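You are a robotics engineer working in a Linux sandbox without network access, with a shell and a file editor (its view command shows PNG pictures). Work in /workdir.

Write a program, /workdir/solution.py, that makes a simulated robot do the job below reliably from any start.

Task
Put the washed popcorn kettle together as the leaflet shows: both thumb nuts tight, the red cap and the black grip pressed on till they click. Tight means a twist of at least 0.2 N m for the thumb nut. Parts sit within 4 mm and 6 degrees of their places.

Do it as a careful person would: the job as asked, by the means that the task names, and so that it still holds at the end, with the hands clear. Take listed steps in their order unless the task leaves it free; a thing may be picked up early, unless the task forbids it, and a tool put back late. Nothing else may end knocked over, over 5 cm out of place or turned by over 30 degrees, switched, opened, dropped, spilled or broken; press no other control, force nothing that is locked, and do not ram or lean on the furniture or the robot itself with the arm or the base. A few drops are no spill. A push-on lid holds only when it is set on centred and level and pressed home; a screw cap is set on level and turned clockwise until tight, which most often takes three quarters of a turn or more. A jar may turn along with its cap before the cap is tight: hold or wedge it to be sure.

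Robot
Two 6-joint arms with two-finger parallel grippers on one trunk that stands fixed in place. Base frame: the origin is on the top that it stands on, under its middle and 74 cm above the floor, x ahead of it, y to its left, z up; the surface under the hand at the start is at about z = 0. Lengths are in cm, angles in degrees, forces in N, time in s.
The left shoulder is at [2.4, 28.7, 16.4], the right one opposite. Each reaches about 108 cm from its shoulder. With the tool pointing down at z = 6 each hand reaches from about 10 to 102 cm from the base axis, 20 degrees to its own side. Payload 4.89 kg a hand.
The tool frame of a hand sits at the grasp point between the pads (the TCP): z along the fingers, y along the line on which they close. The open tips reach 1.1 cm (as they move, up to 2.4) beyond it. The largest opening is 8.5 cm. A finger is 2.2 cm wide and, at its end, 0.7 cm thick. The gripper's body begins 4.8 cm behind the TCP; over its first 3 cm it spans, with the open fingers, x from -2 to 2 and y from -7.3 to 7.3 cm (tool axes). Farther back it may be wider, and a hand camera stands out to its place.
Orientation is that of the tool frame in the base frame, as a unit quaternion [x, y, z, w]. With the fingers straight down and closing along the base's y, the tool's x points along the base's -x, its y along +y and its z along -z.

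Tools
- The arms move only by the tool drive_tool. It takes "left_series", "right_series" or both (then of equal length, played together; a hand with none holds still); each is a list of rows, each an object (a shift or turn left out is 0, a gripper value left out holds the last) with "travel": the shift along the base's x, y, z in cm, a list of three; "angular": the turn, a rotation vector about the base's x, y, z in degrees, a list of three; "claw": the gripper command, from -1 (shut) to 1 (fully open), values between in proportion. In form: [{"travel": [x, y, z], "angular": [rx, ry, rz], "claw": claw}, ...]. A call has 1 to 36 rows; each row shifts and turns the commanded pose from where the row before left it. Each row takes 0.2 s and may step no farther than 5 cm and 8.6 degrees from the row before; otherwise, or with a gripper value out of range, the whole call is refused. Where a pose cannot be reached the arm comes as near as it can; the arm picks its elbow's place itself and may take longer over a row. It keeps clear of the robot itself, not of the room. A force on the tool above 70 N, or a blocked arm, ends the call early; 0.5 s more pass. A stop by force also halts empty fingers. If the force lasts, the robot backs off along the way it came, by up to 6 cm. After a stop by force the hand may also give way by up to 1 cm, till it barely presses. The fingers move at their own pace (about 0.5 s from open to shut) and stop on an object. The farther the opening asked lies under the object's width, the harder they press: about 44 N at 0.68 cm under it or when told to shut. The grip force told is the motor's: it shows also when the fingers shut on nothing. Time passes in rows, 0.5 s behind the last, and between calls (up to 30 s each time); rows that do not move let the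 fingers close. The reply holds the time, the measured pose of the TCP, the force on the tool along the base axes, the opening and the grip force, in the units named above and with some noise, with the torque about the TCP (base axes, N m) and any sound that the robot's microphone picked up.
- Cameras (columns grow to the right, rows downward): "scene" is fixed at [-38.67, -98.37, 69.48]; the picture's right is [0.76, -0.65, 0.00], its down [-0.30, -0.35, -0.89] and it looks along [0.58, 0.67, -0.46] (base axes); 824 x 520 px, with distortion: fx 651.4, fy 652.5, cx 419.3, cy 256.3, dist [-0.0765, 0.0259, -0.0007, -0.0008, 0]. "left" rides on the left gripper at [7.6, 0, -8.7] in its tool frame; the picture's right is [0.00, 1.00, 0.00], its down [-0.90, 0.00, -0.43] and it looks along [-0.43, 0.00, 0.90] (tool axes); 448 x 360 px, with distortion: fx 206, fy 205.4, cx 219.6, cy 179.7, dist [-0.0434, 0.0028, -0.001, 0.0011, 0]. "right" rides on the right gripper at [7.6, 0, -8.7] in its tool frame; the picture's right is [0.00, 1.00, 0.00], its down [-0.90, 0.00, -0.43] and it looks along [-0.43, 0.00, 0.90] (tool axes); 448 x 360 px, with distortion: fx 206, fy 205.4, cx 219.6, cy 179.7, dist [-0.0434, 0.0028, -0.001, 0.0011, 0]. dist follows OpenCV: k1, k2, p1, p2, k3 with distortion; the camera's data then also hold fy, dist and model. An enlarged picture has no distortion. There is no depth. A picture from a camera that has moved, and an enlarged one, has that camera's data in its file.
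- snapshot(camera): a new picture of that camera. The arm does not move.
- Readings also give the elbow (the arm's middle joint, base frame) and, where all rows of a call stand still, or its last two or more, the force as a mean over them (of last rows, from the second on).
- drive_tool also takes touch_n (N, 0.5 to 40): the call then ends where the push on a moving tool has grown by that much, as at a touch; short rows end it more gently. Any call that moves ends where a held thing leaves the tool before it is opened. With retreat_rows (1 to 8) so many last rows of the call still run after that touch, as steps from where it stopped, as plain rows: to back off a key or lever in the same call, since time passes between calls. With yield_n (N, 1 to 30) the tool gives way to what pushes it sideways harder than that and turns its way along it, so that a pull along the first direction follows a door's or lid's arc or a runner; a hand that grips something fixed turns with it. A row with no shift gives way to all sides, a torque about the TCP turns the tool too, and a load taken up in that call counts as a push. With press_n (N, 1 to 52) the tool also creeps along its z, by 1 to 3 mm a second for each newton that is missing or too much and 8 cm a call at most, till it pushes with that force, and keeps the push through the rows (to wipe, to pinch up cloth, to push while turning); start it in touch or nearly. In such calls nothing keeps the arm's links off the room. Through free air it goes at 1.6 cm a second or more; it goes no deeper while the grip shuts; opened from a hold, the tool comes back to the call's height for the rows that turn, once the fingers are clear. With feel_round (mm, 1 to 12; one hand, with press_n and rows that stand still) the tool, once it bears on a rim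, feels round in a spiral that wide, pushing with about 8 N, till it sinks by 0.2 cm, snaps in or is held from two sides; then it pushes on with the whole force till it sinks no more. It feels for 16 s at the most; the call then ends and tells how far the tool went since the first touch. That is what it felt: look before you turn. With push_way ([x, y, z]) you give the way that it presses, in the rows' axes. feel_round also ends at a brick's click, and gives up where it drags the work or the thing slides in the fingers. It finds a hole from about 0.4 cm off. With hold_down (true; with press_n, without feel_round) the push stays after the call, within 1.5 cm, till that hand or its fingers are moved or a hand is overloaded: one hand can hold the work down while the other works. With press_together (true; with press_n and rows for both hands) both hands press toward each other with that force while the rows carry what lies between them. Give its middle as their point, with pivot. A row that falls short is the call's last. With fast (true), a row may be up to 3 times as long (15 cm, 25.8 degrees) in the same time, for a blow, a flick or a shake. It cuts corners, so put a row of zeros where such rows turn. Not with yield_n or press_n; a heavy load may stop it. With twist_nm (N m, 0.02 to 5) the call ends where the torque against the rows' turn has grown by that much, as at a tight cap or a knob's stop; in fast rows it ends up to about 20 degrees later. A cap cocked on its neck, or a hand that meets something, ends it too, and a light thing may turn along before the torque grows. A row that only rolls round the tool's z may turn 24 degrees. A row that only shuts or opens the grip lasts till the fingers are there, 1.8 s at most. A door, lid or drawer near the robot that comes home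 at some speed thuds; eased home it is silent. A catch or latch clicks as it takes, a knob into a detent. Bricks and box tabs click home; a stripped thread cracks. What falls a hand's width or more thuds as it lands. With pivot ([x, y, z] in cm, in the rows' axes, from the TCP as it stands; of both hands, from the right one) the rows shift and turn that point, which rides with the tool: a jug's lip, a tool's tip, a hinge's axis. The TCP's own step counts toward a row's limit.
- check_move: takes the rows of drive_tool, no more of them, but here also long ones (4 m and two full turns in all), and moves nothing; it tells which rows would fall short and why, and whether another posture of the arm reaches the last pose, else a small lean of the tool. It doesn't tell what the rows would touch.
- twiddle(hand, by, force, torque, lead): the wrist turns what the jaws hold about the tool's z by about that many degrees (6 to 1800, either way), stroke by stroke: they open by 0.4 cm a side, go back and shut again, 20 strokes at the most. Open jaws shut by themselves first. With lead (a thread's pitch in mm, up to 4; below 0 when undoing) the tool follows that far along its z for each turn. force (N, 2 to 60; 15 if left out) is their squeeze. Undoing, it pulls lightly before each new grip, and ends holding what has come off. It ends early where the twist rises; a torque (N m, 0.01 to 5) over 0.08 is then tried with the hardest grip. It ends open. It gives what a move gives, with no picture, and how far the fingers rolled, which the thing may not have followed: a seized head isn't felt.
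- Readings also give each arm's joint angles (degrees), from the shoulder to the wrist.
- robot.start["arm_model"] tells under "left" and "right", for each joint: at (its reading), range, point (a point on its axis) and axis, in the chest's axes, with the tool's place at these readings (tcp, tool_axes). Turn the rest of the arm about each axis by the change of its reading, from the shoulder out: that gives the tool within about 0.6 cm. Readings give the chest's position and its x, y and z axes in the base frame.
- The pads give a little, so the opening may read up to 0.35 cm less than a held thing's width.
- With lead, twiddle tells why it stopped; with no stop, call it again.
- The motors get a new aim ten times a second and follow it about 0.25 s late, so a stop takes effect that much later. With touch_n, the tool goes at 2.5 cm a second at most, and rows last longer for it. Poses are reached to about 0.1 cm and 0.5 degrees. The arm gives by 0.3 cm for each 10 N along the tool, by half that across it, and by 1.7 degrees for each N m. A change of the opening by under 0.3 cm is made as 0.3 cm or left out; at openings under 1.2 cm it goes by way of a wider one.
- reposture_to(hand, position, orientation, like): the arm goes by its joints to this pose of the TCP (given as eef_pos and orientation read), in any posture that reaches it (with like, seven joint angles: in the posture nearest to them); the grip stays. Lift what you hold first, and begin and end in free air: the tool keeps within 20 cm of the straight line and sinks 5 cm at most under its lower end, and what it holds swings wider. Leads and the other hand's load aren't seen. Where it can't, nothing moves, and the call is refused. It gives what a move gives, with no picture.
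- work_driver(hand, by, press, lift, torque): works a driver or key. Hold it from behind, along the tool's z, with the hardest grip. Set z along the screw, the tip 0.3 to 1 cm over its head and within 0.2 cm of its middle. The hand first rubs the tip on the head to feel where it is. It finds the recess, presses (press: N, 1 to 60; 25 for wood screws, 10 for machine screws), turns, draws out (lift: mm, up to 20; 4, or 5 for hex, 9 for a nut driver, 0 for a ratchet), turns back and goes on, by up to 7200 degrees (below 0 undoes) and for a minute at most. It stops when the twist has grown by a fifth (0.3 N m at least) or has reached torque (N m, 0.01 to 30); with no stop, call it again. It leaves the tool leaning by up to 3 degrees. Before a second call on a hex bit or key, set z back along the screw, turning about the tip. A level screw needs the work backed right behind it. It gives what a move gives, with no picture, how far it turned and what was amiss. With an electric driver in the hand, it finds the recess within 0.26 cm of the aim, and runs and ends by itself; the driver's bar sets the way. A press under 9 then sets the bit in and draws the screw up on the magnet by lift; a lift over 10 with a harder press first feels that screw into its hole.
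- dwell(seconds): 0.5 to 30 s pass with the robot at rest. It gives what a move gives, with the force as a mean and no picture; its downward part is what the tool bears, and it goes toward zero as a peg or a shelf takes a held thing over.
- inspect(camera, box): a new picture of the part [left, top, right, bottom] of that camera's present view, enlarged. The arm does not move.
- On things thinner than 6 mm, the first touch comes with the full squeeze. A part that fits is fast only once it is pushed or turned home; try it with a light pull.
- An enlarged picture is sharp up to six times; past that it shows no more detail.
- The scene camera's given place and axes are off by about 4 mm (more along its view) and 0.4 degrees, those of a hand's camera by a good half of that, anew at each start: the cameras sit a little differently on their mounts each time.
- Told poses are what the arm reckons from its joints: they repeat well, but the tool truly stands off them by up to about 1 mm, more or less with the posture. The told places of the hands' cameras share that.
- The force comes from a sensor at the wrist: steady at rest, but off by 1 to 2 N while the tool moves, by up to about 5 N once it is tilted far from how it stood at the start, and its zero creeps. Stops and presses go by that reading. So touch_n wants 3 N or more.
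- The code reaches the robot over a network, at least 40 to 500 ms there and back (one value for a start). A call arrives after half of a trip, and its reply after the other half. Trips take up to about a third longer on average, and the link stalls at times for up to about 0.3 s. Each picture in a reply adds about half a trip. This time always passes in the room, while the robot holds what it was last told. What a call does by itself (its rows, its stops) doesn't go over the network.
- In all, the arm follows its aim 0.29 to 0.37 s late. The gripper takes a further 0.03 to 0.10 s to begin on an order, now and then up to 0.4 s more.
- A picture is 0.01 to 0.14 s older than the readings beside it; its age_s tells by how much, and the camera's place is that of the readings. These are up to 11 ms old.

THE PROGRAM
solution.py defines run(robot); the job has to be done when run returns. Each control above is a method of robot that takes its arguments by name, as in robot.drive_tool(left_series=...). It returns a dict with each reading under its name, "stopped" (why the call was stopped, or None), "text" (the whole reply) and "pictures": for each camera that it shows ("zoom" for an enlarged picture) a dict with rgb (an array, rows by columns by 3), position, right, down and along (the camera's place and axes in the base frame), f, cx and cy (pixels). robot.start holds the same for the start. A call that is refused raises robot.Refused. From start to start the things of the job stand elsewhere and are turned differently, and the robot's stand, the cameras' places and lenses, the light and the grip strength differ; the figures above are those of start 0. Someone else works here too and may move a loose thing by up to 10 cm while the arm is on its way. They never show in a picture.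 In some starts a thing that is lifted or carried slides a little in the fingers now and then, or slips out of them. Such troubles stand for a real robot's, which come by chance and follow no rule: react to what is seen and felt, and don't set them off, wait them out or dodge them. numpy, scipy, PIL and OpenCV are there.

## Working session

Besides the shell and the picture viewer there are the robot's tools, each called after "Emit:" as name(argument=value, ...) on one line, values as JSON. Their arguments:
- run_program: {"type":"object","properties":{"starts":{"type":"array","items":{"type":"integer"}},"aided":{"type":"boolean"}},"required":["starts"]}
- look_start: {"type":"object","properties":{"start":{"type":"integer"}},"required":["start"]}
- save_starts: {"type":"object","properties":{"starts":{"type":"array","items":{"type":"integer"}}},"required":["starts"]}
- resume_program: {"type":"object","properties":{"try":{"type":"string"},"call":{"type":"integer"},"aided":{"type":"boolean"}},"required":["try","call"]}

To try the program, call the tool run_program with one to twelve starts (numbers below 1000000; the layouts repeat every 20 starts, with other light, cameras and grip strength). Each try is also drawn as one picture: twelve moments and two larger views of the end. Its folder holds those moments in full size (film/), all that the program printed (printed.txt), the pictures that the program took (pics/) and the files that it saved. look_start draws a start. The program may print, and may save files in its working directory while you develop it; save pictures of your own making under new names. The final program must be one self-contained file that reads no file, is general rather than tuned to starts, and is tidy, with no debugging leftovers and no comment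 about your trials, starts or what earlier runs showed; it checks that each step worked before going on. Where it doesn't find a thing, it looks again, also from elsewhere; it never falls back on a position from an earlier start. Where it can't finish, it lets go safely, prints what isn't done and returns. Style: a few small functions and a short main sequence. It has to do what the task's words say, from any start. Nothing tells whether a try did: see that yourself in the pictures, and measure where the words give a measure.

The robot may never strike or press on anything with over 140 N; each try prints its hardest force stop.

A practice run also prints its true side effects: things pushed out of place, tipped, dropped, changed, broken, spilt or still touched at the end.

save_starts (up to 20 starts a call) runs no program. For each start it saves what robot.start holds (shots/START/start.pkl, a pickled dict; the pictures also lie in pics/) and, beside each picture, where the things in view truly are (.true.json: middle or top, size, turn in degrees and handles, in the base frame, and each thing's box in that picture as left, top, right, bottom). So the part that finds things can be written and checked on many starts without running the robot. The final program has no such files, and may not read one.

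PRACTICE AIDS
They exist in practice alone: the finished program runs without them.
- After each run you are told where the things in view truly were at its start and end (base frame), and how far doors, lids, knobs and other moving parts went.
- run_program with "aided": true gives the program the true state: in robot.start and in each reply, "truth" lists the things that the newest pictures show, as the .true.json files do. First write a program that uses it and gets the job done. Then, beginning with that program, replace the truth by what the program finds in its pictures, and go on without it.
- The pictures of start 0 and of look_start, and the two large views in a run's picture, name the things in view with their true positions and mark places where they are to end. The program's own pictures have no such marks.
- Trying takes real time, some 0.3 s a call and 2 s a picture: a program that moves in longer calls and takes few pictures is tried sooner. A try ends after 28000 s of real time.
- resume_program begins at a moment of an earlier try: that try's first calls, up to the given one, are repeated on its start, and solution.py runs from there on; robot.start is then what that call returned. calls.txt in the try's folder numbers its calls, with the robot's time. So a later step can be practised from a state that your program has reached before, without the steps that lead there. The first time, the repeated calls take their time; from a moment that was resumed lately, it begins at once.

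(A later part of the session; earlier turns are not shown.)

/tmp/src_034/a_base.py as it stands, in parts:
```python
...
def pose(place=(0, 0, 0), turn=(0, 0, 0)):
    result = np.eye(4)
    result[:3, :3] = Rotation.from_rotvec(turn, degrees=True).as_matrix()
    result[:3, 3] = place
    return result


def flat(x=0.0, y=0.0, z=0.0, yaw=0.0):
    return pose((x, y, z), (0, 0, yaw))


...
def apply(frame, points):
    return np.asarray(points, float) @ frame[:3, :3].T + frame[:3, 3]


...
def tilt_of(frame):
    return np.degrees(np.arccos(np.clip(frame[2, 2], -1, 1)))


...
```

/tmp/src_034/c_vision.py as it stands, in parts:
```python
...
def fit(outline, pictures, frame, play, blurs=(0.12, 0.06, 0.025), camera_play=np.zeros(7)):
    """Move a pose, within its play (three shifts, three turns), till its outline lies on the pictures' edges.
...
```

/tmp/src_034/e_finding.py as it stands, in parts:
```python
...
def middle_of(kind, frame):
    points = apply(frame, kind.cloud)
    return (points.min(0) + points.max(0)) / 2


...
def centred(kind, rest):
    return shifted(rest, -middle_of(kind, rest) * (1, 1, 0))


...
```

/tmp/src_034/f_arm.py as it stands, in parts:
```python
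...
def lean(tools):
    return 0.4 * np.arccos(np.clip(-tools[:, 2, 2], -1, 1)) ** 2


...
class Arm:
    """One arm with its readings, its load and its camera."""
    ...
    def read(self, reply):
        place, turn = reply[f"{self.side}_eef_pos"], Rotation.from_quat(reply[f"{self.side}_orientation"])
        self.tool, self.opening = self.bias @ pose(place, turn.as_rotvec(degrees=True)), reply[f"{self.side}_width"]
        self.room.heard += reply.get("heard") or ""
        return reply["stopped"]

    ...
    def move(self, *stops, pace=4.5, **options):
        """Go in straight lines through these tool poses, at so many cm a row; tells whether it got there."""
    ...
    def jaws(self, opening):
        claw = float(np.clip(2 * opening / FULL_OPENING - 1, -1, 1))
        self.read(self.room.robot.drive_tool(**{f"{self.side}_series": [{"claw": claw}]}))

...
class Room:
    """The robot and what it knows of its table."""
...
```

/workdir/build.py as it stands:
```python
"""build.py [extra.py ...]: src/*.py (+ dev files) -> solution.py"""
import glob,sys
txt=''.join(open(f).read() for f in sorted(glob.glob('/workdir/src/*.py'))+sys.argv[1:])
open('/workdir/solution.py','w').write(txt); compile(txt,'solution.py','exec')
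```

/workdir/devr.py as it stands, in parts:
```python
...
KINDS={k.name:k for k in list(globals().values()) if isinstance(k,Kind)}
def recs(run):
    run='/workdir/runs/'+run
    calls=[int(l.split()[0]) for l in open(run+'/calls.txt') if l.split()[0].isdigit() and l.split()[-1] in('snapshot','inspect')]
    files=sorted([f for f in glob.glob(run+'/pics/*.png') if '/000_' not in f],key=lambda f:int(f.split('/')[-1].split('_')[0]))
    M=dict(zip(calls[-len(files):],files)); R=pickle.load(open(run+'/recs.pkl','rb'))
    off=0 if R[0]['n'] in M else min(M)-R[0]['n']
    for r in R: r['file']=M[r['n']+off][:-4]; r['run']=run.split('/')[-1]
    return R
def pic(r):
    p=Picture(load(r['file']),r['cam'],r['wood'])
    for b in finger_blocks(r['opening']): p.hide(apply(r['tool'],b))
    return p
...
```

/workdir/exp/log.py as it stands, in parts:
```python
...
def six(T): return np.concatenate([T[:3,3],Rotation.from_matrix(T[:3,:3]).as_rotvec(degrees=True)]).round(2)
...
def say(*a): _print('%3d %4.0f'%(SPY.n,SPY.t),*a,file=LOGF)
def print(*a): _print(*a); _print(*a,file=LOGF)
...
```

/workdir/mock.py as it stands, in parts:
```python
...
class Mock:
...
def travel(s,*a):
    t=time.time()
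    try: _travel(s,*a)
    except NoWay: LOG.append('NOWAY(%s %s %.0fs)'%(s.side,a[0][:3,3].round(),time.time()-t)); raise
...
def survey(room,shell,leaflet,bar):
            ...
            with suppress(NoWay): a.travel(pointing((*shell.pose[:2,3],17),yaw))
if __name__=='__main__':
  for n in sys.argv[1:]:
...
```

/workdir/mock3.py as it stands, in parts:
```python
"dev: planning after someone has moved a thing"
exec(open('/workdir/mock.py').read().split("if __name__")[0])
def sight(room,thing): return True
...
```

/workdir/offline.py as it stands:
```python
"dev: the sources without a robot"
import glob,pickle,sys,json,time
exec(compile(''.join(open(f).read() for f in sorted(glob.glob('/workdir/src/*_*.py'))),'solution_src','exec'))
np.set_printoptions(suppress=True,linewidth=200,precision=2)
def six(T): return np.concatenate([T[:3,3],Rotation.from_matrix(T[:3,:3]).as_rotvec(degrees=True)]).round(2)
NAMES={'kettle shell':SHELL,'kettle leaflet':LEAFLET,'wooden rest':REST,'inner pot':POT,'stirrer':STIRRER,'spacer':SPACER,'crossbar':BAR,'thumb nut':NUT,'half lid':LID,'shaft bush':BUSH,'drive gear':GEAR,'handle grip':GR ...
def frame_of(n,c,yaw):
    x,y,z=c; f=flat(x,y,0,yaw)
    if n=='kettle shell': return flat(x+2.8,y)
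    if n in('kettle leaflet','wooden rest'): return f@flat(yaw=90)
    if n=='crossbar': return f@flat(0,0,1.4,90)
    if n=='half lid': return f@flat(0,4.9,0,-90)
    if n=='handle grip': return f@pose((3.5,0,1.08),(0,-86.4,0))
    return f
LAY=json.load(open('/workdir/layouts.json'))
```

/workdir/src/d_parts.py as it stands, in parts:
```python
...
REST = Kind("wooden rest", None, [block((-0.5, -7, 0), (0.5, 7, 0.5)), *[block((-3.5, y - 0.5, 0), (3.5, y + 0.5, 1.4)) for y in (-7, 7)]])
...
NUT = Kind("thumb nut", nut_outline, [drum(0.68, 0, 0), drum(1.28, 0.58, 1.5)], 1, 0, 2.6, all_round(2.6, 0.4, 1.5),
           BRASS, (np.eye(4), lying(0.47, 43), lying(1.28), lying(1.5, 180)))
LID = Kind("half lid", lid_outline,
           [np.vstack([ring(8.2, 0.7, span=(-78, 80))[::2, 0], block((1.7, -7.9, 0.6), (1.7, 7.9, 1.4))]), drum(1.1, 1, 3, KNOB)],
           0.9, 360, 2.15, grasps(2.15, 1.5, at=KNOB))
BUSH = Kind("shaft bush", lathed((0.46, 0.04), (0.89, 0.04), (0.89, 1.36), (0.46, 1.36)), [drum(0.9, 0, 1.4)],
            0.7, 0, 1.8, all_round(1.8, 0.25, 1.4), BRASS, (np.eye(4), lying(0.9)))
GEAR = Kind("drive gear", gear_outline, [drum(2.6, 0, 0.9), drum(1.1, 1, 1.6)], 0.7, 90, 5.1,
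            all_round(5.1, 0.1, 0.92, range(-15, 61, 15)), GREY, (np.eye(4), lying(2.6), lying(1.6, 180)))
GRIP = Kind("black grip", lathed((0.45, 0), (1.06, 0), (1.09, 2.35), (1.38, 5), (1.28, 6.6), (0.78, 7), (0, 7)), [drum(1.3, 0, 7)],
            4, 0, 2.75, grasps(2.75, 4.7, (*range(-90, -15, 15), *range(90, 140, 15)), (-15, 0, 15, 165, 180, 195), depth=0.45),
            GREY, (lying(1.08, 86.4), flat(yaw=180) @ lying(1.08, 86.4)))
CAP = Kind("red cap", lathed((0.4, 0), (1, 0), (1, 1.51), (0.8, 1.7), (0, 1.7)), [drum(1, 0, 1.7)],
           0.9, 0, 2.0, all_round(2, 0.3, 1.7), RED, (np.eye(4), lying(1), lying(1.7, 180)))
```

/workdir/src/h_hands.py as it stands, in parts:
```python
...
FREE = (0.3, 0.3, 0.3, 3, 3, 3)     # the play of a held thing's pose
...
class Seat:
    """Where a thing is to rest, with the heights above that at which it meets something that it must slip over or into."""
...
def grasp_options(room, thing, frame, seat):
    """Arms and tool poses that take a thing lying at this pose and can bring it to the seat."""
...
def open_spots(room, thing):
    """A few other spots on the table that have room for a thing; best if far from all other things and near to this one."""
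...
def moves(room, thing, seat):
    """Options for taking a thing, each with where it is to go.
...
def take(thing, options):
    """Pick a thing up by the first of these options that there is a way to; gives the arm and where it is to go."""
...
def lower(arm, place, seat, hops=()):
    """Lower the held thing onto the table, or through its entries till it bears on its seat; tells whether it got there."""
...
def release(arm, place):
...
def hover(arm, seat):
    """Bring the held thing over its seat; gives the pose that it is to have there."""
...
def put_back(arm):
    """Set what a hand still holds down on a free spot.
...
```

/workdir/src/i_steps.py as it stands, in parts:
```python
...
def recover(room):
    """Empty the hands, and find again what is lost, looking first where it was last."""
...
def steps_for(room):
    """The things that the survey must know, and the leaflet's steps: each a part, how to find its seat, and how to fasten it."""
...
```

View /tmp/m.png

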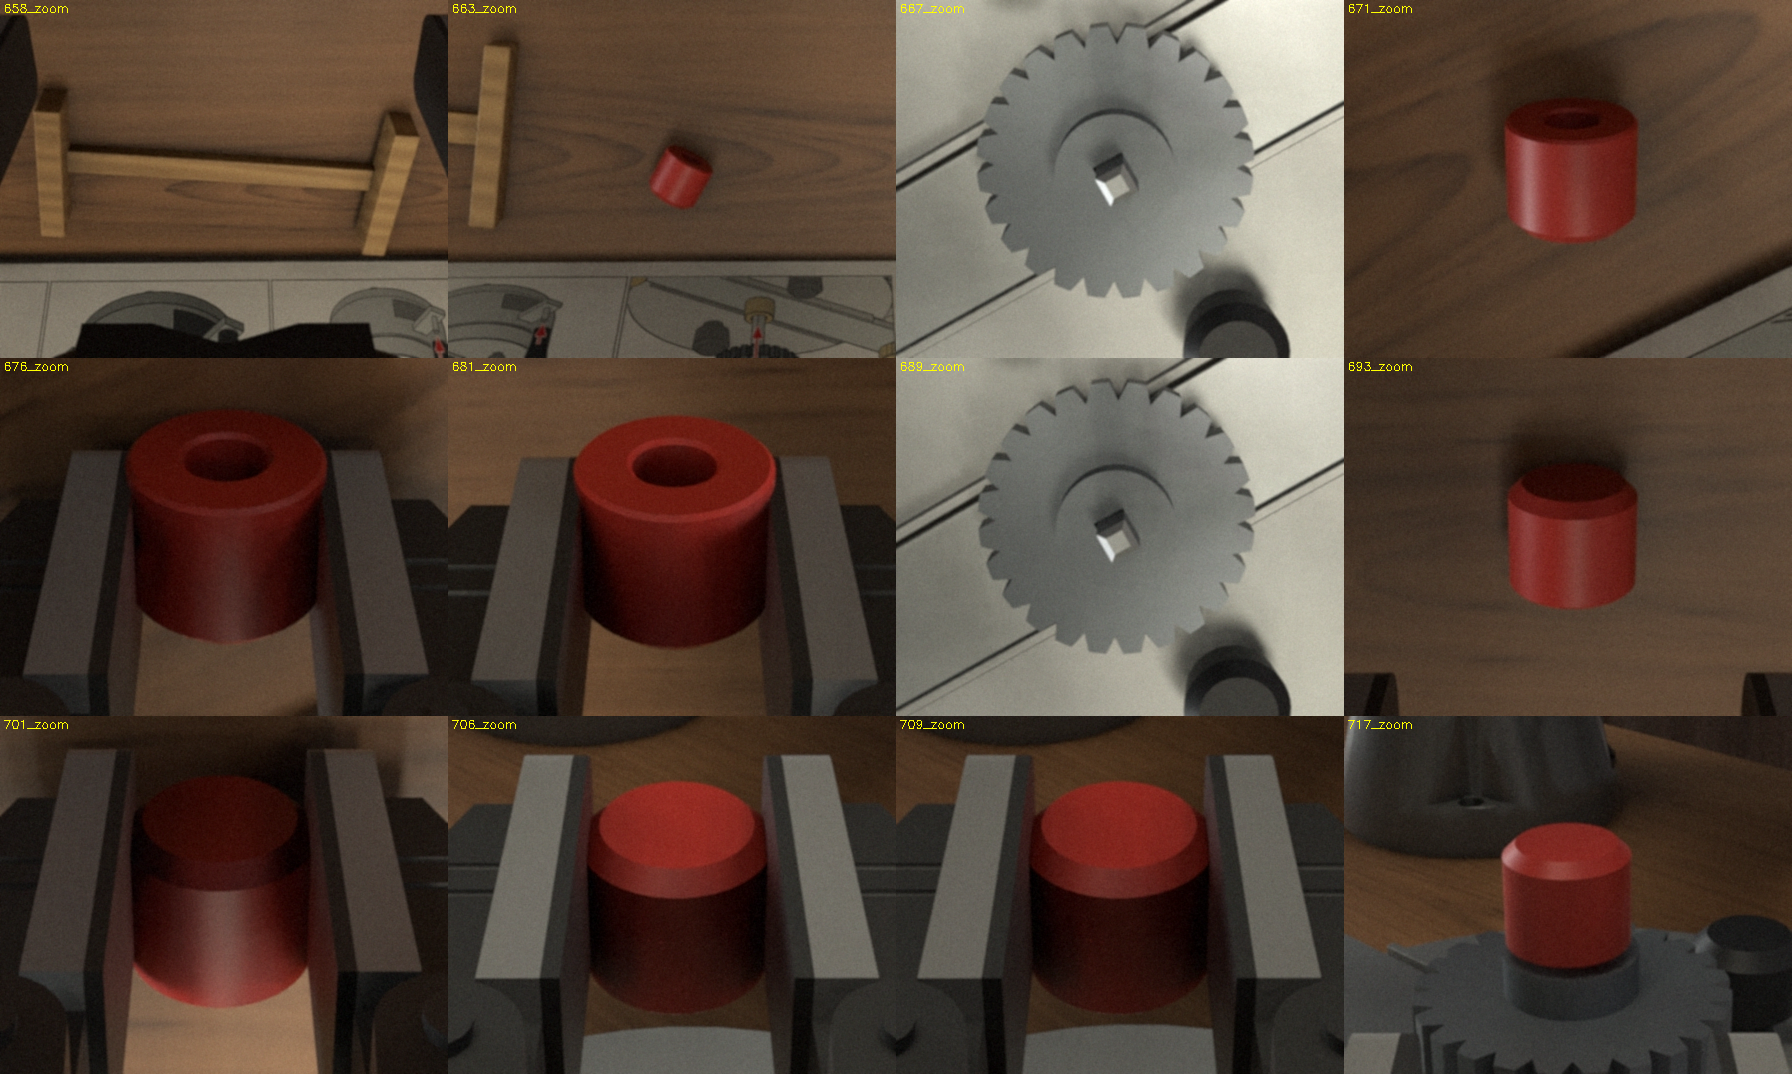

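```bash
cd /workdir && cat > exp/sab.py <<'E'
def screw_down(room,nut): return True
_fit_on=fit_on; _fasten=fasten; RNG=np.random.default_rng()
def fit_on(room,thing,find_seat):
    k=thing.kind; shell,leaflet,rest=room.things[0],room.things[1],next(t for t in room.things if t.kind is REST)
    try:
        if k in (NUT,BUSH,GEAR,GRIP,CAP,LID):
            r=k.width/2; s=RNG.choice([-1,1]); mode=RNG.choice(['strip','strip','beside','block'])
            if k in (GRIP,LID): mode='strip'
            xy={'strip':(-(0.5+r*RNG.uniform(.1,.8)),RNG.uniform(-3,3)),'beside':(-(0.6+r),RNG.uniform(-4,4)),'block':(-RNG.uniform(1.5,3),s*(7+RNG.choice([-1,1])*(0.5+r*RNG.uniform(.3,1.1))))}[mode]
            at=apply(rest.pose,(*xy,0)); rs=k.rests[RNG.integers(len(k.rests))] if mode=='beside' and k is not GEAR else k.rests[0]
            for yaw in RNG.uniform(0,360,8):
                goal=Seat(flat(*at[:2],2.0 if mode=='block' or k in(GRIP,LID) else 0.8,yaw)@centred(k,rs))
                opts=[(*o,goal) for o in grasp_options(room,thing,thing.pose,goal)]
                if opts:
                    say('##### SABOTAGE',k.name,mode,at.round(1))
                    with suppress(Trouble):
                        arm,_=take(thing,opts); place=hover(arm,goal); lower(arm,place,goal); release(arm,place); thing.pose=None
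                    recover(room); break
        _fit_on(room,thing,find_seat); say('##### OK',k.name)
    except Trouble as e:
        say('##### FAILED',k.name,e); thing.bad=True
        if thing.pose is None: room.things.remove(thing)
        if k is NUT: raise
def fasten(room,thing,action): pass
E
python3 build.py exp/log.py exp/sab.py
```

```text
(no output)
```

Emit:
run_program(starts=[143,149,150,152,153,154])

```text
start 143: the program ran to its end; ended at 1237 s after 904 calls; force stops 0; side effects: none; picture: runs/038_start143/film.png
truly, at the start (base frame, cm): inner pot middle [57.3, 24.3, 4.1], turned 98.0 degrees; stirrer middle [23.9, -18.9, 6.3], turned 85.0 degrees; crossbar middle [43.1, -25.6, 1.7], turned -88.0 degrees; spacer middle [24.4, -42.7, 0.8], turned -16.0 degrees; half lid middle [20.9, 29.9, 1.5], turned -162.0 degrees; spacer middle [8.9, -8.9, 0.8], turned -145.0 degrees; half lid middle [41.2, 30.4, 1.5], turned 95.0 degrees; shaft bush middle [13.9, -28.0, 0.7], turned -172.0 degrees; drive gear middle [19.4, 40.6, 0.8], turned -165.0 degrees; thumb nut middle [35.7, -22.0, 0.8], turned 146.0 degrees; thumb nut middle [28.6, -41.4, 0.8], turned -169.0 degrees; shaft cap middle [33.0, -36.4, 0.9], turned -129.0 degrees; handle grip middle [36.6, 45.7, 1.3], turned -61.0 degrees; kettle leaflet middle [62.5, -26.8, 13.3], turned -95.0 degrees; decaf pod carton middle [85.5, -19.0, 5.0], turned 95.0 degrees; wooden rest middle [43.1, -25.6, 0.7], turned -88.0 degrees
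truly, at the end (base frame, cm): inner pot middle [35.0, 3.0, 6.3], turned 129.0 degrees; stirrer middle [35.0, 3.0, 8.8], turned 90.0 degrees; crossbar middle [35.0, 3.0, 10.9], turned -90.0 degrees; half lid middle [39.9, 2.9, 11.2], turned 90.0 degrees; half lid middle [30.1, 3.0, 11.2], turned -90.0 degrees; shaft bush middle [35.0, 3.0, 11.8], turned 53.0 degrees; drive gear middle [35.0, 3.0, 13.3], turned 91.0 degrees; thumb nut middle [35.0, -7.4, 12.4], turned 83.0 degrees; thumb nut middle [35.0, 13.4, 12.4], turned -151.0 degrees; shaft cap middle [35.0, 3.0, 15.1], turned -99.0 degrees; handle grip middle [22.0, 3.0, 10.4], turned -37.0 degrees
shaft bush: the right arm was stopped on its way
drive gear: it does not go onto its seat
The kettle is put together.

start 149: the program ran to its end; ended at 2190 s after 1708 calls; force stops 0; side effects: none; picture: runs/038_start149/film.png
truly, at the start (base frame, cm): inner pot middle [57.2, 29.1, 4.1], turned 157.0 degrees; stirrer middle [26.1, -21.1, 6.3], turned -111.0 degrees; crossbar middle [42.7, -27.2, 1.7], turned -89.0 degrees; spacer middle [40.4, -47.4, 0.8], turned -99.0 degrees; half lid middle [15.5, 22.9, 1.5], turned 156.0 degrees; spacer middle [36.4, -39.9, 0.8], turned -59.0 degrees; half lid middle [31.0, 25.8, 1.5], turned -89.0 degrees; shaft bush middle [47.3, -37.9, 0.7], turned -118.0 degrees; drive gear middle [39.9, 42.6, 0.8], turned -13.0 degrees; thumb nut middle [22.4, -38.8, 0.8], turned 158.0 degrees; thumb nut middle [11.9, -21.1, 0.8], turned -155.0 degrees; shaft cap middle [29.9, -45.5, 0.9], turned -42.0 degrees; handle grip middle [41.2, 53.5, 1.3], turned -123.0 degrees; kettle leaflet middle [63.9, -24.0, 13.3], turned -90.0 degrees; wooden rest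 middle [42.7, -27.2, 0.7], turned -89.0 degrees; kettle shell middle [32.2, 3.0, 6.2], turned -90.0 degrees
truly, at the end (base frame, cm): inner pot middle [35.0, 3.0, 6.3], turned 141.0 degrees; stirrer middle [35.0, 3.0, 8.8], turned -88.0 degrees; crossbar middle [35.0, 3.0, 10.9], turned -90.0 degrees; half lid middle [40.0, 3.1, 11.2], turned 90.0 degrees; half lid middle [29.8, 3.4, 11.9], turned -95.0 degrees; shaft bush middle [35.0, 3.0, 11.8], turned -5.0 degrees; drive gear middle [35.0, 3.1, 13.3], turned 92.0 degrees; thumb nut middle [35.0, 13.4, 12.4], turned 76.0 degrees; thumb nut middle [34.9, -7.4, 12.4], turned 106.0 degrees; shaft cap middle [26.0, -39.9, 1.0], turned 180.0 degrees; handle grip middle [22.0, 3.0, 10.4], turned 178.0 degrees
half lid: the fingers did not get it
half lid: the fingers did not get it
half lid: the fingers did not get it
half lid: it is not where it was seen
half lid: it is not where it was seen
half lid: it is not where it was seen
half lid: the fingers did not get it
drive gear: the fingers did not get it
drive gear: the fingers did not get it
drive gear: it does not go onto its seat
black grip: it does not go onto its seat
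The kettle is put together.

start 150: the program ran to its end; ended at 2901 s after 1800 calls; force stops 0; side effects: none; picture: runs/038_start150/film.png
truly, at the start (base frame, cm): inner pot middle [55.3, 20.6, 4.1], turned 62.0 degrees; stirrer middle [29.6, -30.8, 6.3], turned -75.0 degrees; crossbar middle [46.5, -32.4, 1.7], turned -74.0 degrees; spacer middle [16.8, -24.4, 0.8], turned 92.0 degrees; half lid middle [10.3, 11.9, 1.5], turned 168.0 degrees; spacer middle [9.8, -31.4, 0.8], turned 27.0 degrees; half lid middle [29.6, 15.2, 1.5], turned -62.0 degrees; shaft bush middle [42.6, -60.9, 0.7], turned 167.0 degrees; drive gear middle [24.6, 35.0, 0.8], turned 49.0 degrees; thumb nut middle [26.6, -56.9, 0.8], turned -151.0 degrees; thumb nut middle [42.8, -51.6, 0.8], turned 98.0 degrees; handle grip middle [38.2, 28.4, 1.3], turned -150.0 degrees
truly, at the end (base frame, cm): inner pot middle [35.0, -7.0, 6.3], turned 17.0 degrees; stirrer middle [35.0, -7.0, 8.8], turned -90.0 degrees; crossbar middle [35.0, -7.0, 10.9], turned 90.0 degrees; half lid middle [39.8, -7.0, 11.2], turned 89.0 degrees; spacer middle [34.9, -17.4, 9.8], turned -78.0 degrees; half lid middle [45.8, -34.3, 2.4], turned -76.0 degrees; drive gear middle [35.0, -7.0, 13.3], turned -90.0 degrees; thumb nut middle [34.9, -17.4, 12.4], turned 135.0 degrees; thumb nut middle [35.0, 3.4, 12.4], turned -102.0 degrees; shaft cap middle [35.0, -7.0, 15.1], turned -22.0 degrees; handle grip middle [22.0, -6.9, 10.4], turned 97.0 degrees
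half lid: the fingers did not get it
half lid: the fingers did not get it
half lid: it is not where it was seen
half lid: it is not where it was seen
half lid: it is not where it was seen
half lid: it is not where it was seen
half lid: it is not where it was seen
half lid: the fingers did not get it
half lid: it is not where it was seen
half lid: the fingers did not get it
half lid: the fingers did not get it
half lid: the fingers did not get it
half lid: the fingers did not get it
half lid: the fingers did not get it
drive gear: it is not where it was seen
drive gear: it is not where it was seen
drive gear: it is not where it was seen
drive gear: it is not where it was seen
drive gear: it is not where it was seen
drive gear: it is not where it was seen
drive gear: it is not where it was seen
drive gear: the fingers did not get it
drive gear: the fingers did not get it
drive gear: it is not where it was seen
drive gear: the fingers did not get it
red cap: the fingers did not get it
red cap: the fingers did not get it
red cap: the fingers did not get it
The kettle is put together.

start 152: the program ran to its end; ended at 1715 s after 980 calls; force stops 0; side effects: none; picture: runs/038_start152/film.png
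truly, at the start (base frame, cm): inner pot middle [56.6, 25.3, 4.1], turned -22.0 degrees; stirrer middle [19.4, -20.2, 6.3], turned 137.0 degrees; crossbar middle [44.8, -22.7, 1.7], turned -85.0 degrees; spacer middle [46.9, 2.1, 0.8], turned -106.0 degrees; half lid middle [11.8, 27.8, 1.5], turned -137.0 degrees; spacer middle [36.4, -19.6, 0.8], turned -103.0 degrees; half lid middle [36.7, 26.5, 1.5], turned -76.0 degrees; shaft bush middle [37.2, -28.9, 0.7], turned -167.0 degrees; drive gear middle [20.4, 47.3, 0.8], turned -150.0 degrees; thumb nut middle [30.4, -40.7, 0.8], turned 173.0 degrees; thumb nut middle [30.9, -35.4, 0.8], turned 139.0 degrees; shaft cap middle [23.5, -41.9, 0.9], turned -173.0 degrees; handle grip middle [37.7, 44.8, 1.3], turned 61.0 degrees; kettle leaflet middle [63.2, -24.4, 13.3], turned -92.0 degrees; pod stand leaflet middle [88.6, 32.0, 13.3], turned 90.0 degrees; kettle shell middle [32.2, 3.0, 6.2], turned -90.0 degrees
truly, at the end (base frame, cm): inner pot middle [35.0, 3.0, 6.3], turned 8.0 degrees; stirrer middle [35.0, 3.0, 8.8], turned 179.0 degrees; crossbar middle [35.0, 3.0, 10.9], turned -90.0 degrees; half lid middle [39.9, 3.2, 11.2], turned 91.0 degrees; spacer middle [34.9, -7.3, 9.8], turned -56.0 degrees; half lid middle [30.1, 3.1, 11.2], turned -90.0 degrees; shaft bush middle [35.0, 3.0, 11.8], turned 158.0 degrees; drive gear middle [35.0, 3.0, 13.3], turned -91.0 degrees; thumb nut middle [35.0, -7.4, 12.4], turned -51.0 degrees; thumb nut middle [35.0, 13.4, 12.4], turned 17.0 degrees; shaft cap middle [35.0, 3.0, 15.1], turned -162.0 degrees; handle grip middle [22.0, 3.0, 10.4], turned -132.0 degrees
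shaft bush: no hand gets to it
shaft bush: no hand gets to it
shaft bush: no hand gets to it
shaft bush: it lies otherwise than it seemed
black grip: it sits askew
red cap: no hand gets to it
red cap: no hand gets to it
red cap: no hand gets to it
The kettle is put together.

start 153: the program ran to its end; ended at 1596 s after 1038 calls; force stops 0; side effects: none; picture: runs/038_start153/film.png
truly, at the start (base frame, cm): inner pot middle [62.8, 13.2, 4.1], turned 111.0 degrees; stirrer middle [29.2, -31.1, 6.3], turned -75.0 degrees; crossbar middle [45.5, -34.0, 1.7], turned -90.0 degrees; spacer middle [37.9, -57.7, 0.8], turned -49.0 degrees; half lid middle [10.0, 17.2, 1.5], turned 79.0 degrees; spacer middle [27.5, -43.7, 0.8], turned -39.0 degrees; half lid middle [34.8, 16.9, 1.5], turned -57.0 degrees; shaft bush middle [14.0, -48.5, 0.7], turned 65.0 degrees; drive gear middle [41.7, 32.0, 0.8], turned 136.0 degrees; thumb nut middle [12.3, -16.1, 0.8], turned -18.0 degrees; thumb nut middle [45.2, -54.5, 0.8], turned 155.0 degrees; shaft cap middle [21.4, -49.5, 0.9], turned -13.0 degrees; handle grip middle [20.3, 23.3, 1.3], turned -6.0 degrees; kettle shell middle [32.2, -7.0, 6.2], turned -90.0 degrees; pod stand leaflet middle [88.6, 22.0, 13.3], turned 90.0 degrees
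truly, at the end (base frame, cm): inner pot middle [35.1, -7.1, 6.3], turned 81.0 degrees; stirrer middle [35.1, -7.1, 8.8], turned -89.0 degrees; crossbar middle [35.0, -7.0, 10.9], turned 90.0 degrees; spacer middle [35.0, 3.4, 9.8], turned 70.0 degrees; half lid middle [30.2, -7.1, 11.2], turned -90.0 degrees; spacer middle [35.0, -17.4, 9.8], turned -128.0 degrees; half lid middle [39.9, -7.1, 11.2], turned 90.0 degrees; drive gear middle [35.1, -7.0, 13.3], turned 92.0 degrees; thumb nut middle [35.0, -17.4, 12.4], turned -5.0 degrees; thumb nut middle [35.0, 3.4, 12.4], turned -143.0 degrees; shaft cap middle [35.1, -7.0, 15.1], turned -123.0 degrees; handle grip middle [28.5, -34.1, 1.3], turned 104.0 degrees
inner pot: the fingers did not get it
inner pot: it is not where it was seen
drive gear: it does not go onto its seat
black grip: the fingers did not get it
black grip: it does not go onto its seat
black grip: no hand gets to it
black grip: no hand gets to it
black grip: no hand gets to it
black grip: no hand gets to it
black grip: no hand gets to it
black grip: no hand gets to it
black grip: no hand gets to it
black grip: no hand gets to it
black grip: no hand gets to it
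black grip: no hand gets to it
black grip: no hand gets to it
black grip: no hand gets to it
The kettle is put together.

start 154: the program ran to its end; ended at 1881 s after 1286 calls; force stops 0; side effects: none; picture: runs/038_start154/film.png
truly, at the start (base frame, cm): inner pot middle [49.9, 8.7, 4.1], turned -83.0 degrees; stirrer middle [26.2, -31.2, 6.3], turned 87.0 degrees; crossbar middle [43.4, -32.9, 1.7], turned -89.0 degrees; half lid middle [10.3, 26.6, 1.5], turned -102.0 degrees; spacer middle [26.5, -53.3, 0.8], turned 118.0 degrees; half lid middle [23.5, 20.4, 1.5], turned -80.0 degrees; shaft bush middle [25.5, -44.9, 0.7], turned 0.0 degrees; drive gear middle [31.6, 36.1, 0.8], turned 98.0 degrees; thumb nut middle [32.6, -47.4, 0.8], turned 146.0 degrees; thumb nut middle [9.0, -14.5, 0.8], turned -143.0 degrees; shaft cap middle [31.2, -42.8, 0.9], turned 79.0 degrees; handle grip middle [48.2, 29.1, 1.3], turned 7.0 degrees; pod stand leaflet middle [83.6, 22.0, 13.3], turned 90.0 degrees; kettle shell middle [27.2, -7.0, 6.2], turned -90.0 degrees
truly, at the end (base frame, cm): inner pot middle [30.1, -7.1, 6.3], turned -112.0 degrees; stirrer middle [30.0, -7.0, 8.8], turned -1.0 degrees; crossbar middle [30.0, -7.0, 10.9], turned 90.0 degrees; spacer middle [30.0, -17.5, 9.8], turned -159.0 degrees; half lid middle [25.2, -7.0, 11.2], turned -90.0 degrees; half lid middle [34.9, -6.9, 11.2], turned 90.0 degrees; drive gear middle [30.1, -7.1, 13.3], turned 90.0 degrees; thumb nut middle [30.0, 3.4, 12.4], turned -49.0 degrees; thumb nut middle [30.0, -17.4, 12.4], turned -135.0 degrees; shaft cap middle [30.1, -7.1, 15.1], turned 87.0 degrees; handle grip middle [17.0, -7.0, 10.4], turned -127.0 degrees
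half lid: it is not where it was seen
half lid: the fingers did not get it
half lid: the fingers did not get it
half lid: the fingers did not get it
half lid: the fingers did not get it
half lid: the fingers did not get it
half lid: the fingers did not get it
half lid: the fingers did not get it
half lid: the fingers did not get it
half lid: the fingers did not get it
drive gear: it is not where it was seen
drive gear: it is not where it was seen
drive gear: it is not where it was seen
black grip: it does not go onto its seat
The kettle is put together.
```

```bash
cd /workdir; for d in runs/038_*; do echo "== $d"; grep -E "#####|pinch_up" $d/log.txt | sed 's/#####//; s/^ *[0-9]* *[0-9]* *//; s/\[.*\]//' | grep -vE "OK (inner|stirrer|spacer|crossbar)" | tr '\n' ';' | sed 's/SABOTAGE/S/g; s/  */ /g'; echo; done
```

```text
== runs/038_start143
S thumb nut strip ;OK thumb nut;S thumb nut strip ;OK thumb nut;S half lid strip ;OK half lid;S half lid strip ;OK half lid;S shaft bush strip ;OK shaft bush;S drive gear strip ;OK drive gear;S black grip strip ;OK black grip;S red cap block ;OK red cap;
== runs/038_start149
S thumb nut strip ;OK thumb nut;S thumb nut strip ;OK thumb nut;S half lid strip ;>> pinch_up;! pinch_up Trouble no hand gets to it;>> pinch_up;! pinch_up Trouble no hand gets to it;OK half lid;S half lid strip ;OK half lid;S shaft bush strip ;OK shaft bush;S drive gear strip ;>> pinch_up;OK drive gear;S black grip strip ;OK black grip;S red cap strip ;FAILED red cap the red cap could not be fitted;
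== runs/038_start150
S thumb nut strip ;OK thumb nut;OK thumb nut;S half lid strip ;OK half lid;S half lid strip ;>> pinch_up;! pinch_up Trouble no hand gets to it;>> pinch_up;! pinch_up Trouble no hand gets to it;>> pinch_up;! pinch_up Trouble no hand gets to it;FAILED half lid the half lid could not be fitted;S shaft bush strip ;OK shaft bush;S drive gear beside ;>> pinch_up;>> pinch_up;>> pinch_up;OK drive gear;S black grip strip ;OK black grip;S red cap beside ;>> pinch_up;OK red cap;
== runs/038_start152
S thumb nut strip ;OK thumb nut;S thumb nut beside ;OK thumb nut;S half lid strip ;OK half lid;S half lid strip ;OK half lid;S shaft bush beside ;>> pinch_up;OK shaft bush;S drive gear block ;OK drive gear;S black grip strip ;OK black grip;S red cap beside ;>> pinch_up;OK red cap;
== runs/038_start153
OK thumb nut;S thumb nut block ;OK thumb nut;S half lid strip ;OK half lid;S half lid strip ;OK half lid;S shaft bush beside ;OK shaft bush;S drive gear strip ;OK drive gear;S black grip strip ;>> pinch_up;>> pinch_up;>> pinch_up;FAILED black grip the black grip could not be fitted;S red cap strip ;OK red cap;
== runs/038_start154
S thumb nut block ;OK thumb nut;S thumb nut beside ;OK thumb nut;S half lid strip ;>> pinch_up;! pinch_up Trouble no hand gets to it;OK half lid;S half lid strip ;>> pinch_up;! pinch_up Trouble no hand gets to it;OK half lid;S shaft bush strip ;OK shaft bush;S drive gear strip ;>> pinch_up;OK drive gear;S black grip strip ;OK black grip;S red cap beside ;OK red cap;
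```

```bash
cd /workdir && sed -n '/SABOTAGE red cap/,$p' runs/038_start149/log.txt | grep -E "took|STAG|!|check" | cut -c1-150 | head -24; echo; sed -n '/SABOTAGE black grip/,/FAILED/p' runs/038_start153/log.txt | grep -vE "sink|peg|take Trouble" | cut -c1-150 | head -60
```

```text
1170 1606   took right lean 15/15 hold [-0.31  0.01  2.94] w 1.95
1170 1606   >> STAGING [ 41.66 -29.72] tilt 0 -> 0
1198 1645   took right lean 45/134 hold [0.55 0.02 1.82] w 1.95
1198 1645   >> STAGING [ 25.99 -27.15] tilt 180 -> 90
1210 1665   check_move: right hand would fall short: row 22, 23, 24, 25, 26, 27 (row 22: the arm would meet the robot's body; short by 0.4 cm and 0.0 
1211 1665   check_move: right hand would fall short: row 24, 25, 26, 27, 28, 29 (row 24: the arm would meet the robot's body; short by 0.4 cm and 0.0 
1212 1665   check_move: right hand would fall short: row 23, 24, 25, 26, 27, 28 (row 23: the arm would meet the robot's body; short by 0.4 cm and 0.0 
1213 1665   check_move: right hand would fall short: row 22, 23, 24, 25, 26, 27 (row 22: the arm would meet the robot's body; short by 0.4 cm and 0.0 
1213 1665   ! travel NoWay the right arm has no free way
1226 1685   took right lean 44/134 hold [-0.48  0.03  1.88] w 1.95
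1226 1685   >> STAGING [ 25.99 -39.15] tilt 90 -> 90
1238 1705   check_move: right hand would fall short: row 24 (row 24: the arm would meet the robot's body; short by 0.6 cm and 0.0 degrees; another pos
1239 1705   check_move: right hand would fall short: row 24 (row 24: the arm would meet the robot's body; short by 0.5 cm and 0.0 degrees; another pos
1240 1705   check_move: right hand would fall short: row 24 (row 24: the arm would meet the robot's body; short by 0.6 cm and 0.0 degrees; another pos
1241 1705   check_move: right hand would fall short: row 24 (row 24: the arm would meet the robot's body; short by 0.6 cm and 0.0 degrees; another pos
1241 1705   ! travel NoWay the right arm has no free way
1242 1705   check_move: right hand would fall short: row 24 (row 24: the arm would meet the robot's body; short by 0.6 cm and 0.0 degrees; another pos
1243 1705   check_move: right hand would fall short: row 24 (row 24: the arm would meet the robot's body; short by 0.6 cm and 0.0 degrees; another pos
1244 1705   check_move: right hand would fall short: row 24 (row 24: the arm would meet the robot's body; short by 0.6 cm and 0.0 degrees; another pos
1245 1705   check_move: right hand would fall short: row 24 (row 24: the arm would meet the robot's body; short by 0.6 cm and 0.0 degrees; another pos
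1245 1705   ! travel NoWay the right arm has no free way
1246 1705   check_move: right hand would fall short: row 24 (row 24: the arm would meet the robot's body; short by 0.6 cm and 0.0 degrees; another pos
1247 1705   check_move: right hand would fall short: row 24 (row 24: the arm would meet the robot's body; short by 0.5 cm and 0.0 degrees; another pos
1248 1705   check_move: right hand would fall short: row 24 (row 24: the arm would meet the robot's body; short by 0.6 cm and 0.0 degrees; another pos

702 1053 ##### SABOTAGE black grip strip [ 44.2 -31.    0. ]
707 1067   travel l [20. 21. 10.] lean 15 12s
708 1067    see l black grip 0.85 at [23.88 22.96  1.08] yaw -6.5 tilt 86 n 173 d [-0.16 -0.08] -0.2 
708 1067    see l black grip 0.85 at [23.88 22.96  1.08] yaw -6.5 tilt 86 n 173 d [-0.16 -0.08] -0.2 
708 1067    see l black grip 0.34 at [17.09 24.23  1.08] yaw 166.1 tilt 86 n 198 d [-0.    0.43] -7.6 
715 1078    shut 0.75 w 2.76 [-0.   -0.01  0.   -0.1   0.   -0.01]
715 1078    free 0.78 w 2.76 [ 0.1  -0.02  0.09  0.21  0.31  0.  ]
717 1080   took left lean 15/90 hold [-4.71 -0.01  1.96] w 2.76
717 1080   >> STAGING [ 47.54 -30.18] tilt 86 -> 86
720 1092   lower True part-seat [-0.18 -0.15  0.25]
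722 1096   >> find
727 1108   travel r [ 38. -28.  24.] lean 49 11s
733 1113    see r black grip 0.66 at [ 47.61 -28.9    1.08] yaw 5.2 tilt 86 n 148 d [0.12 0.46] 3.0 
733 1113    see r black grip 0.44 at [ 40.88 -29.1    1.08] yaw 178.9 tilt 86 n 172 d [0.37 0.53] -3.3 
733 1113 ===== black grip [ 47.6 -28.9] real 923
741 1127    see r black grip 0.51 at [ 47.86 -29.     1.08] yaw 3.6 tilt 86 n 175 d [ 0.25 -0.1 ] -1.6 
741 1127    see r black grip 0.51 at [ 47.86 -29.     1.08] yaw 3.6 tilt 86 n 175 d [ 0.25 -0.1 ] -1.6 
741 1127    see r black grip 0.35 at [ 40.98 -29.04   1.08] yaw 178.0 tilt 86 n 198 d [0.33 0.5 ] -7.2 
747 1136    shut 0.29 w 2.76 [ 0.01 -0.03 -0.09 -0.51 -0.   -0.03]
black grip: the fingers did not get it
757 1156    see r black grip 0.70 at [ 47.6  -28.99   1.08] yaw 3.7 tilt 86 n 146 d [-0.26  0.01] 0.1 
757 1156    see r black grip 0.70 at [ 47.6  -28.99   1.08] yaw 3.7 tilt 86 n 146 d [-0.26  0.01] 0.1 
757 1156    see r black grip 0.49 at [ 40.75 -28.96   1.08] yaw 177.1 tilt 86 n 150 d [-0.14  0.48] -6.5 
764 1167    shut 0.52 w 2.76 [ 0.   -0.12 -0.07 -1.09 -0.   -0.07]
764 1167    free 0.82 w 2.76 [ 0.23 -0.3  -0.03 -3.5  -1.8  -0.02]
766 1168   took right lean 18/75 hold [4.7  0.12 3.32] w 2.76
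769 1182   travel r [23. -9. 18.] lean 75 14s
770 1182    free 0.86 w 2.76 [ 0.35 -0.15 -0.08 -1.12 -1.91 -0.  ]
770 1182   firm  w 2.76
775 1190   thread 2.13 hop None
775 1190   lower False part-seat [-0.05  0.03  2.18]
779 1193    free 0.84 w 2.76 [ 0.38 -0.13 -0.05 -1.23 -2.89 -0.  ]
779 1193   firm  w 2.76
810 1235   thread 2.13 hop None
810 1235   lower False part-seat [ 0.07 -0.08  2.16]
814 1238    free 0.83 w 2.76 [ 0.39 -0.15 -0.03 -1.04 -3.06 -0.  ]
814 1238   SLID [ 0.39 -0.15 -0.03 -1.05 -3.05  0.15] w 2.76
817 1251   travel r [21. -6. 18.] lean 78 13s
818 1251    free 0.74 w 2.76 [ 0.19 -0.02 -0.05 -0.18  0.06 -0.  ]
818 1251   firm  w 2.76
915 1379   thread 2.13 hop None
915 1379   lower False part-seat [ 0.14 -0.14  2.11]
black grip: it does not go onto its seat
916 1381   >> put_back
919 1392   travel r [ 26. -31.   8.] lean 29 11s
920 1396   lower True part-seat [ 0.01 -0.01 -0.09]
black grip: no hand gets to it
926 1408   >> pinch_up
932 1422   >> put_back
935 1429   lower True part-seat [ 0.04 -0.03  0.06]
black grip: no hand gets to it
black grip: no hand gets to it
black grip: no hand gets to it
black grip: no hand gets to it
944 1438   >> pinch_up
950 1454   >> put_back
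953 1461   lower True part-seat [ 0.04 -0.03 -0.02]
black grip: no hand gets to it
black grip: no hand gets to it
black grip: no hand gets to it
```

```bash
cd /workdir && grep -n "half lid .* 9.7 \]" runs/038_start149/log.txt | cut -c1-120; awk '/OK half lid/{n++} n==1' runs/038_start149/log.txt | tail -22 | cut -c1-130
```

```text
312:617  835    see l half lid 0.95 at [35.09  2.88  9.7 ] yaw 1.1 tilt 0 n 263 d [ 0.05 -0.12] 1.0 
342:691  935    see r half lid 0.62 at [34.95  3.03  9.7 ] yaw 177.6 tilt 0 n 248 d [-0.09  0.03] -2.4 
636  868   >> find
645  877    see l half lid 0.20 at [ 6.94 60.38  0.  ] yaw 89.4 tilt 0 n 258 d [ 2.33 -0.55] 0.1 
646  877    see l half lid 0.15 at [41.6  60.44  0.  ] yaw 89.9 tilt 0 n 262 d [-2.37 -0.49] 0.6 
647  877    see l half lid 0.19 at [-4.05 22.96  0.  ] yaw -23.7 tilt 0 n 216 d [0.34 0.69] -21.3 
652  883    see l half lid 0.80 at [ 45.04 -21.66   0.  ] yaw -135.7 tilt 0 n 259 d [-0.07  0.06] -1.5 
652  883 ===== half lid [ 45.  -21.7] real 701
656  889    see l thumb nut 0.70 at [35.03 13.39 11.68] yaw -0.1 tilt 0 n 111 d [-0.03  0.  ] -0.0 
659  891    see l thumb nut 0.75 at [35.05 -7.38 11.68] yaw -0.1 tilt 0 n 111 d [ 0.02 -0.01] 0.0 
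664  903   travel r [ 42. -25.  11.] lean 0 10s
665  903    see r half lid 0.72 at [ 45.43 -21.05   0.  ] yaw -134.9 tilt 0 n 245 d [0.39 0.61] 0.7 
673  913    shut 0.49 w 2.16 [-0.07  0.06  0.    0.    0.    1.57]
673  913    free 0.73 w 2.16 [ 0.22  0.06  0.28  0.73 -1.41 -2.2 ]
675  914   took right lean 0/0 hold [-3.42  3.48  4.02] w 2.16
678  921    free 0.65 w 2.16 [ 0.02  0.22 -0.09  0.15 -0.85 -1.52]
678  921   SLID [ 0.04  0.23 -0.09  0.15 -0.83 -1.52] w 2.16
681  922    free 0.64 w 2.16 [-0.02  0.01 -0.01  0.11  0.15 -0.15]
681  922   firm  w 2.16
685  928     sink 0.06 [30.1   3.17 14.07] F [0.2, -0.6, -0.8] calls 1
685  928   thread 0.9 hop [0. 0. 0.]
688  932     sink 0.64 [30.16  3.24 13.8 ] F [0.5, -1.0, 1.0] calls 3
688  932   lower True part-seat [-0.01  0.05  0.03]
691  935    see r half lid 0.62 at [34.95  3.03  9.7 ] yaw 177.6 tilt 0 n 248 d [-0.09  0.03] -2.4 
```

```bash
cd /workdir && cat > /tmp/cf.py <<'E'
exec(open('/workdir/devr.py').read())
import collections
rows=collections.defaultdict(list)
Z={'inner pot':2.2,'stirrer':2.5,'spacer':9.0,'crossbar':10.6,'thumb nut':11.68,'half lid':9.7,'shaft bush':11.1,'drive gear':12.5,'black grip':6.9,'red cap':14.25}
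shut=collections.defaultdict(list)
for d in sorted(glob.glob('runs/03[1348]_*')):
    R=recs(d[5:]); last=None
    for a,b in zip(R,R[1:]):
        if a['tag']=='shut': shut[a['kind']].append((round(a['found'],2),round(b['found'],2) if b['tag']=='free' else None,round(np.degrees(Rotation.from_matrix((inv(a['frame'])@b['frame'])[:3,:3]).magnitude()),1) if b['tag']=='free' else 0,d[6:8]+d[13:]))
        if a['tag']=='free' and b['tag']=='refine' and b['kind']==a['kind'] and abs(b['frame'][2,3]-Z[b['kind']])<.1:
            k=KINDS[b['kind']]; f,fo=fit(k.outline,[pic(b)],b['frame'],FREE)
            rows[b['kind']].append((round(b['found'],2),round(fo,2),round(tilt_of(f),1),round(middle_of(k,f)[2]-middle_of(k,b['frame'])[2],2),d[6:8]+d[13:]))
fmt=lambda v:' | '.join(' '.join(map(str,x)) for x in v)
for k,v in rows.items():
    print(k,len(v)); print('  low:',fmt(sorted(v)[:5])); print('  tilt:',fmt(sorted(v,key=lambda x:-x[2])[:4])); print('  dz:',fmt(sorted(v,key=lambda x:-abs(x[3]))[:3]))
print('SHUT')
for k,v in shut.items():
    print(k,len(v)); print('  normal:',fmt(sorted([x for x in v if x[3][:2]!='38'],key=lambda x:x[0])[:6])); print('  staged:',fmt(sorted([x for x in v if x[3][:2]=='38'],key=lambda x:x[0])[:10]))
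E
python3 /tmp/cf.py
```

```text
Traceback (most recent call last):
  File "/tmp/cf.py", line 7, in <module>
    R=recs(d[5:]); last=None
  File "<string>", line 9, in recs
ValueError: min() iterable argument is empty
```

```bash
cd /workdir && cat > /tmp/g.py <<'E'
exec(open('/workdir/mock.py').read().split("if __name__")[0])
def sight(room,thing): return True
LAYOUT=LAY['13']; LOG=[]; room=Room(Mock()); marks,steps=steps_for(room)
find=lambda *a:None; Arm.travel=lambda s,g,*a:s.move(g); survey(room,*marks)
for a in room.arms: a.travel(a.park)
for thing,find_seat,_ in steps:
    seat=find_seat()
    if thing.kind is GRIP: break
    thing.pose=seat.place
thing.pose=thing.home=flat(47.6,-29,0,3.7)@GRIP.rests[0]
arm=room.arms[0]
for g in GRIP.grasps:
    if abs(inv(g)[0,3]-4.7)<.2 and abs(inv(g)[2,3]-3.3)<.2 and lean((thing.pose@g)[None])<.1:
        home=thing.pose
        arm.part,arm.hold=thing,inv(g); arm.jaws(2.75); put_back(arm)
        print(six(thing.pose),thing.pose[2,:3],len(list(islice(moves(room,thing,seat),3))),len(grasp_options(room,thing,thing.pose,seat)), list(open_spots(room,thing)))
        thing.pose=thing.home=home
E
python3 /tmp/g.py; sed -n '/put_back/,$p' runs/038_start153/log.txt | sed -n '/^916 /,/^944 /p' | cut -c1-150
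```

```text
[ 55.49  10.23   1.29  -8.54 -86.3   15.  ] [ 0.96 -0.26  0.06] 3 3 [array([52, 12,  0]), array([52, 22,  0]), array([42, 18,  0]), array([44, 28,  0])]
[ 55.49  10.23   1.29   2.79 -86.37   2.97] [1.   0.   0.06] 3 5 [array([52, 12,  0]), array([52, 22,  0]), array([42, 18,  0]), array([44, 28,  0])]
[ 55.49  10.23   1.29  14.06 -85.37  -9.07] [0.96 0.26 0.06] 3 3 [array([52, 12,  0]), array([52, 22,  0]), array([42, 18,  0]), array([44, 28,  0])]
916 1381   >> put_back
919 1392   travel r [ 26. -31.   8.] lean 29 11s
920 1396   lower True part-seat [ 0.01 -0.01 -0.09]
926 1408    see r peg 0.96 at [22.02 -7.02 -0.01] yaw -0.3 tilt 0 n 56 d [-0.01 -0.08] 0.0 
926 1408   ! take Trouble no hand gets to it
black grip: no hand gets to it
926 1408   >> pinch_up
932 1422   >> put_back
935 1429   lower True part-seat [ 0.04 -0.03  0.06]
941 1438    see r peg 0.96 at [22.03 -7.02 -0.01] yaw -0.3 tilt 0 n 56 d [ 0.   -0.08] 0.0 
941 1438   ! take Trouble no hand gets to it
black grip: no hand gets to it
942 1438    see r peg 0.96 at [22.03 -7.02 -0.01] yaw -0.3 tilt 0 n 56 d [ 0.   -0.08] 0.0 
942 1438   ! take Trouble no hand gets to it
black grip: no hand gets to it
943 1438    see r peg 0.96 at [22.03 -7.02 -0.01] yaw -0.3 tilt 0 n 56 d [ 0.   -0.08] 0.0 
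943 1438   ! take Trouble no hand gets to it
black grip: no hand gets to it
944 1438    see r peg 0.96 at [22.03 -7.02 -0.01] yaw -0.3 tilt 0 n 56 d [ 0.   -0.08] 0.0 
```

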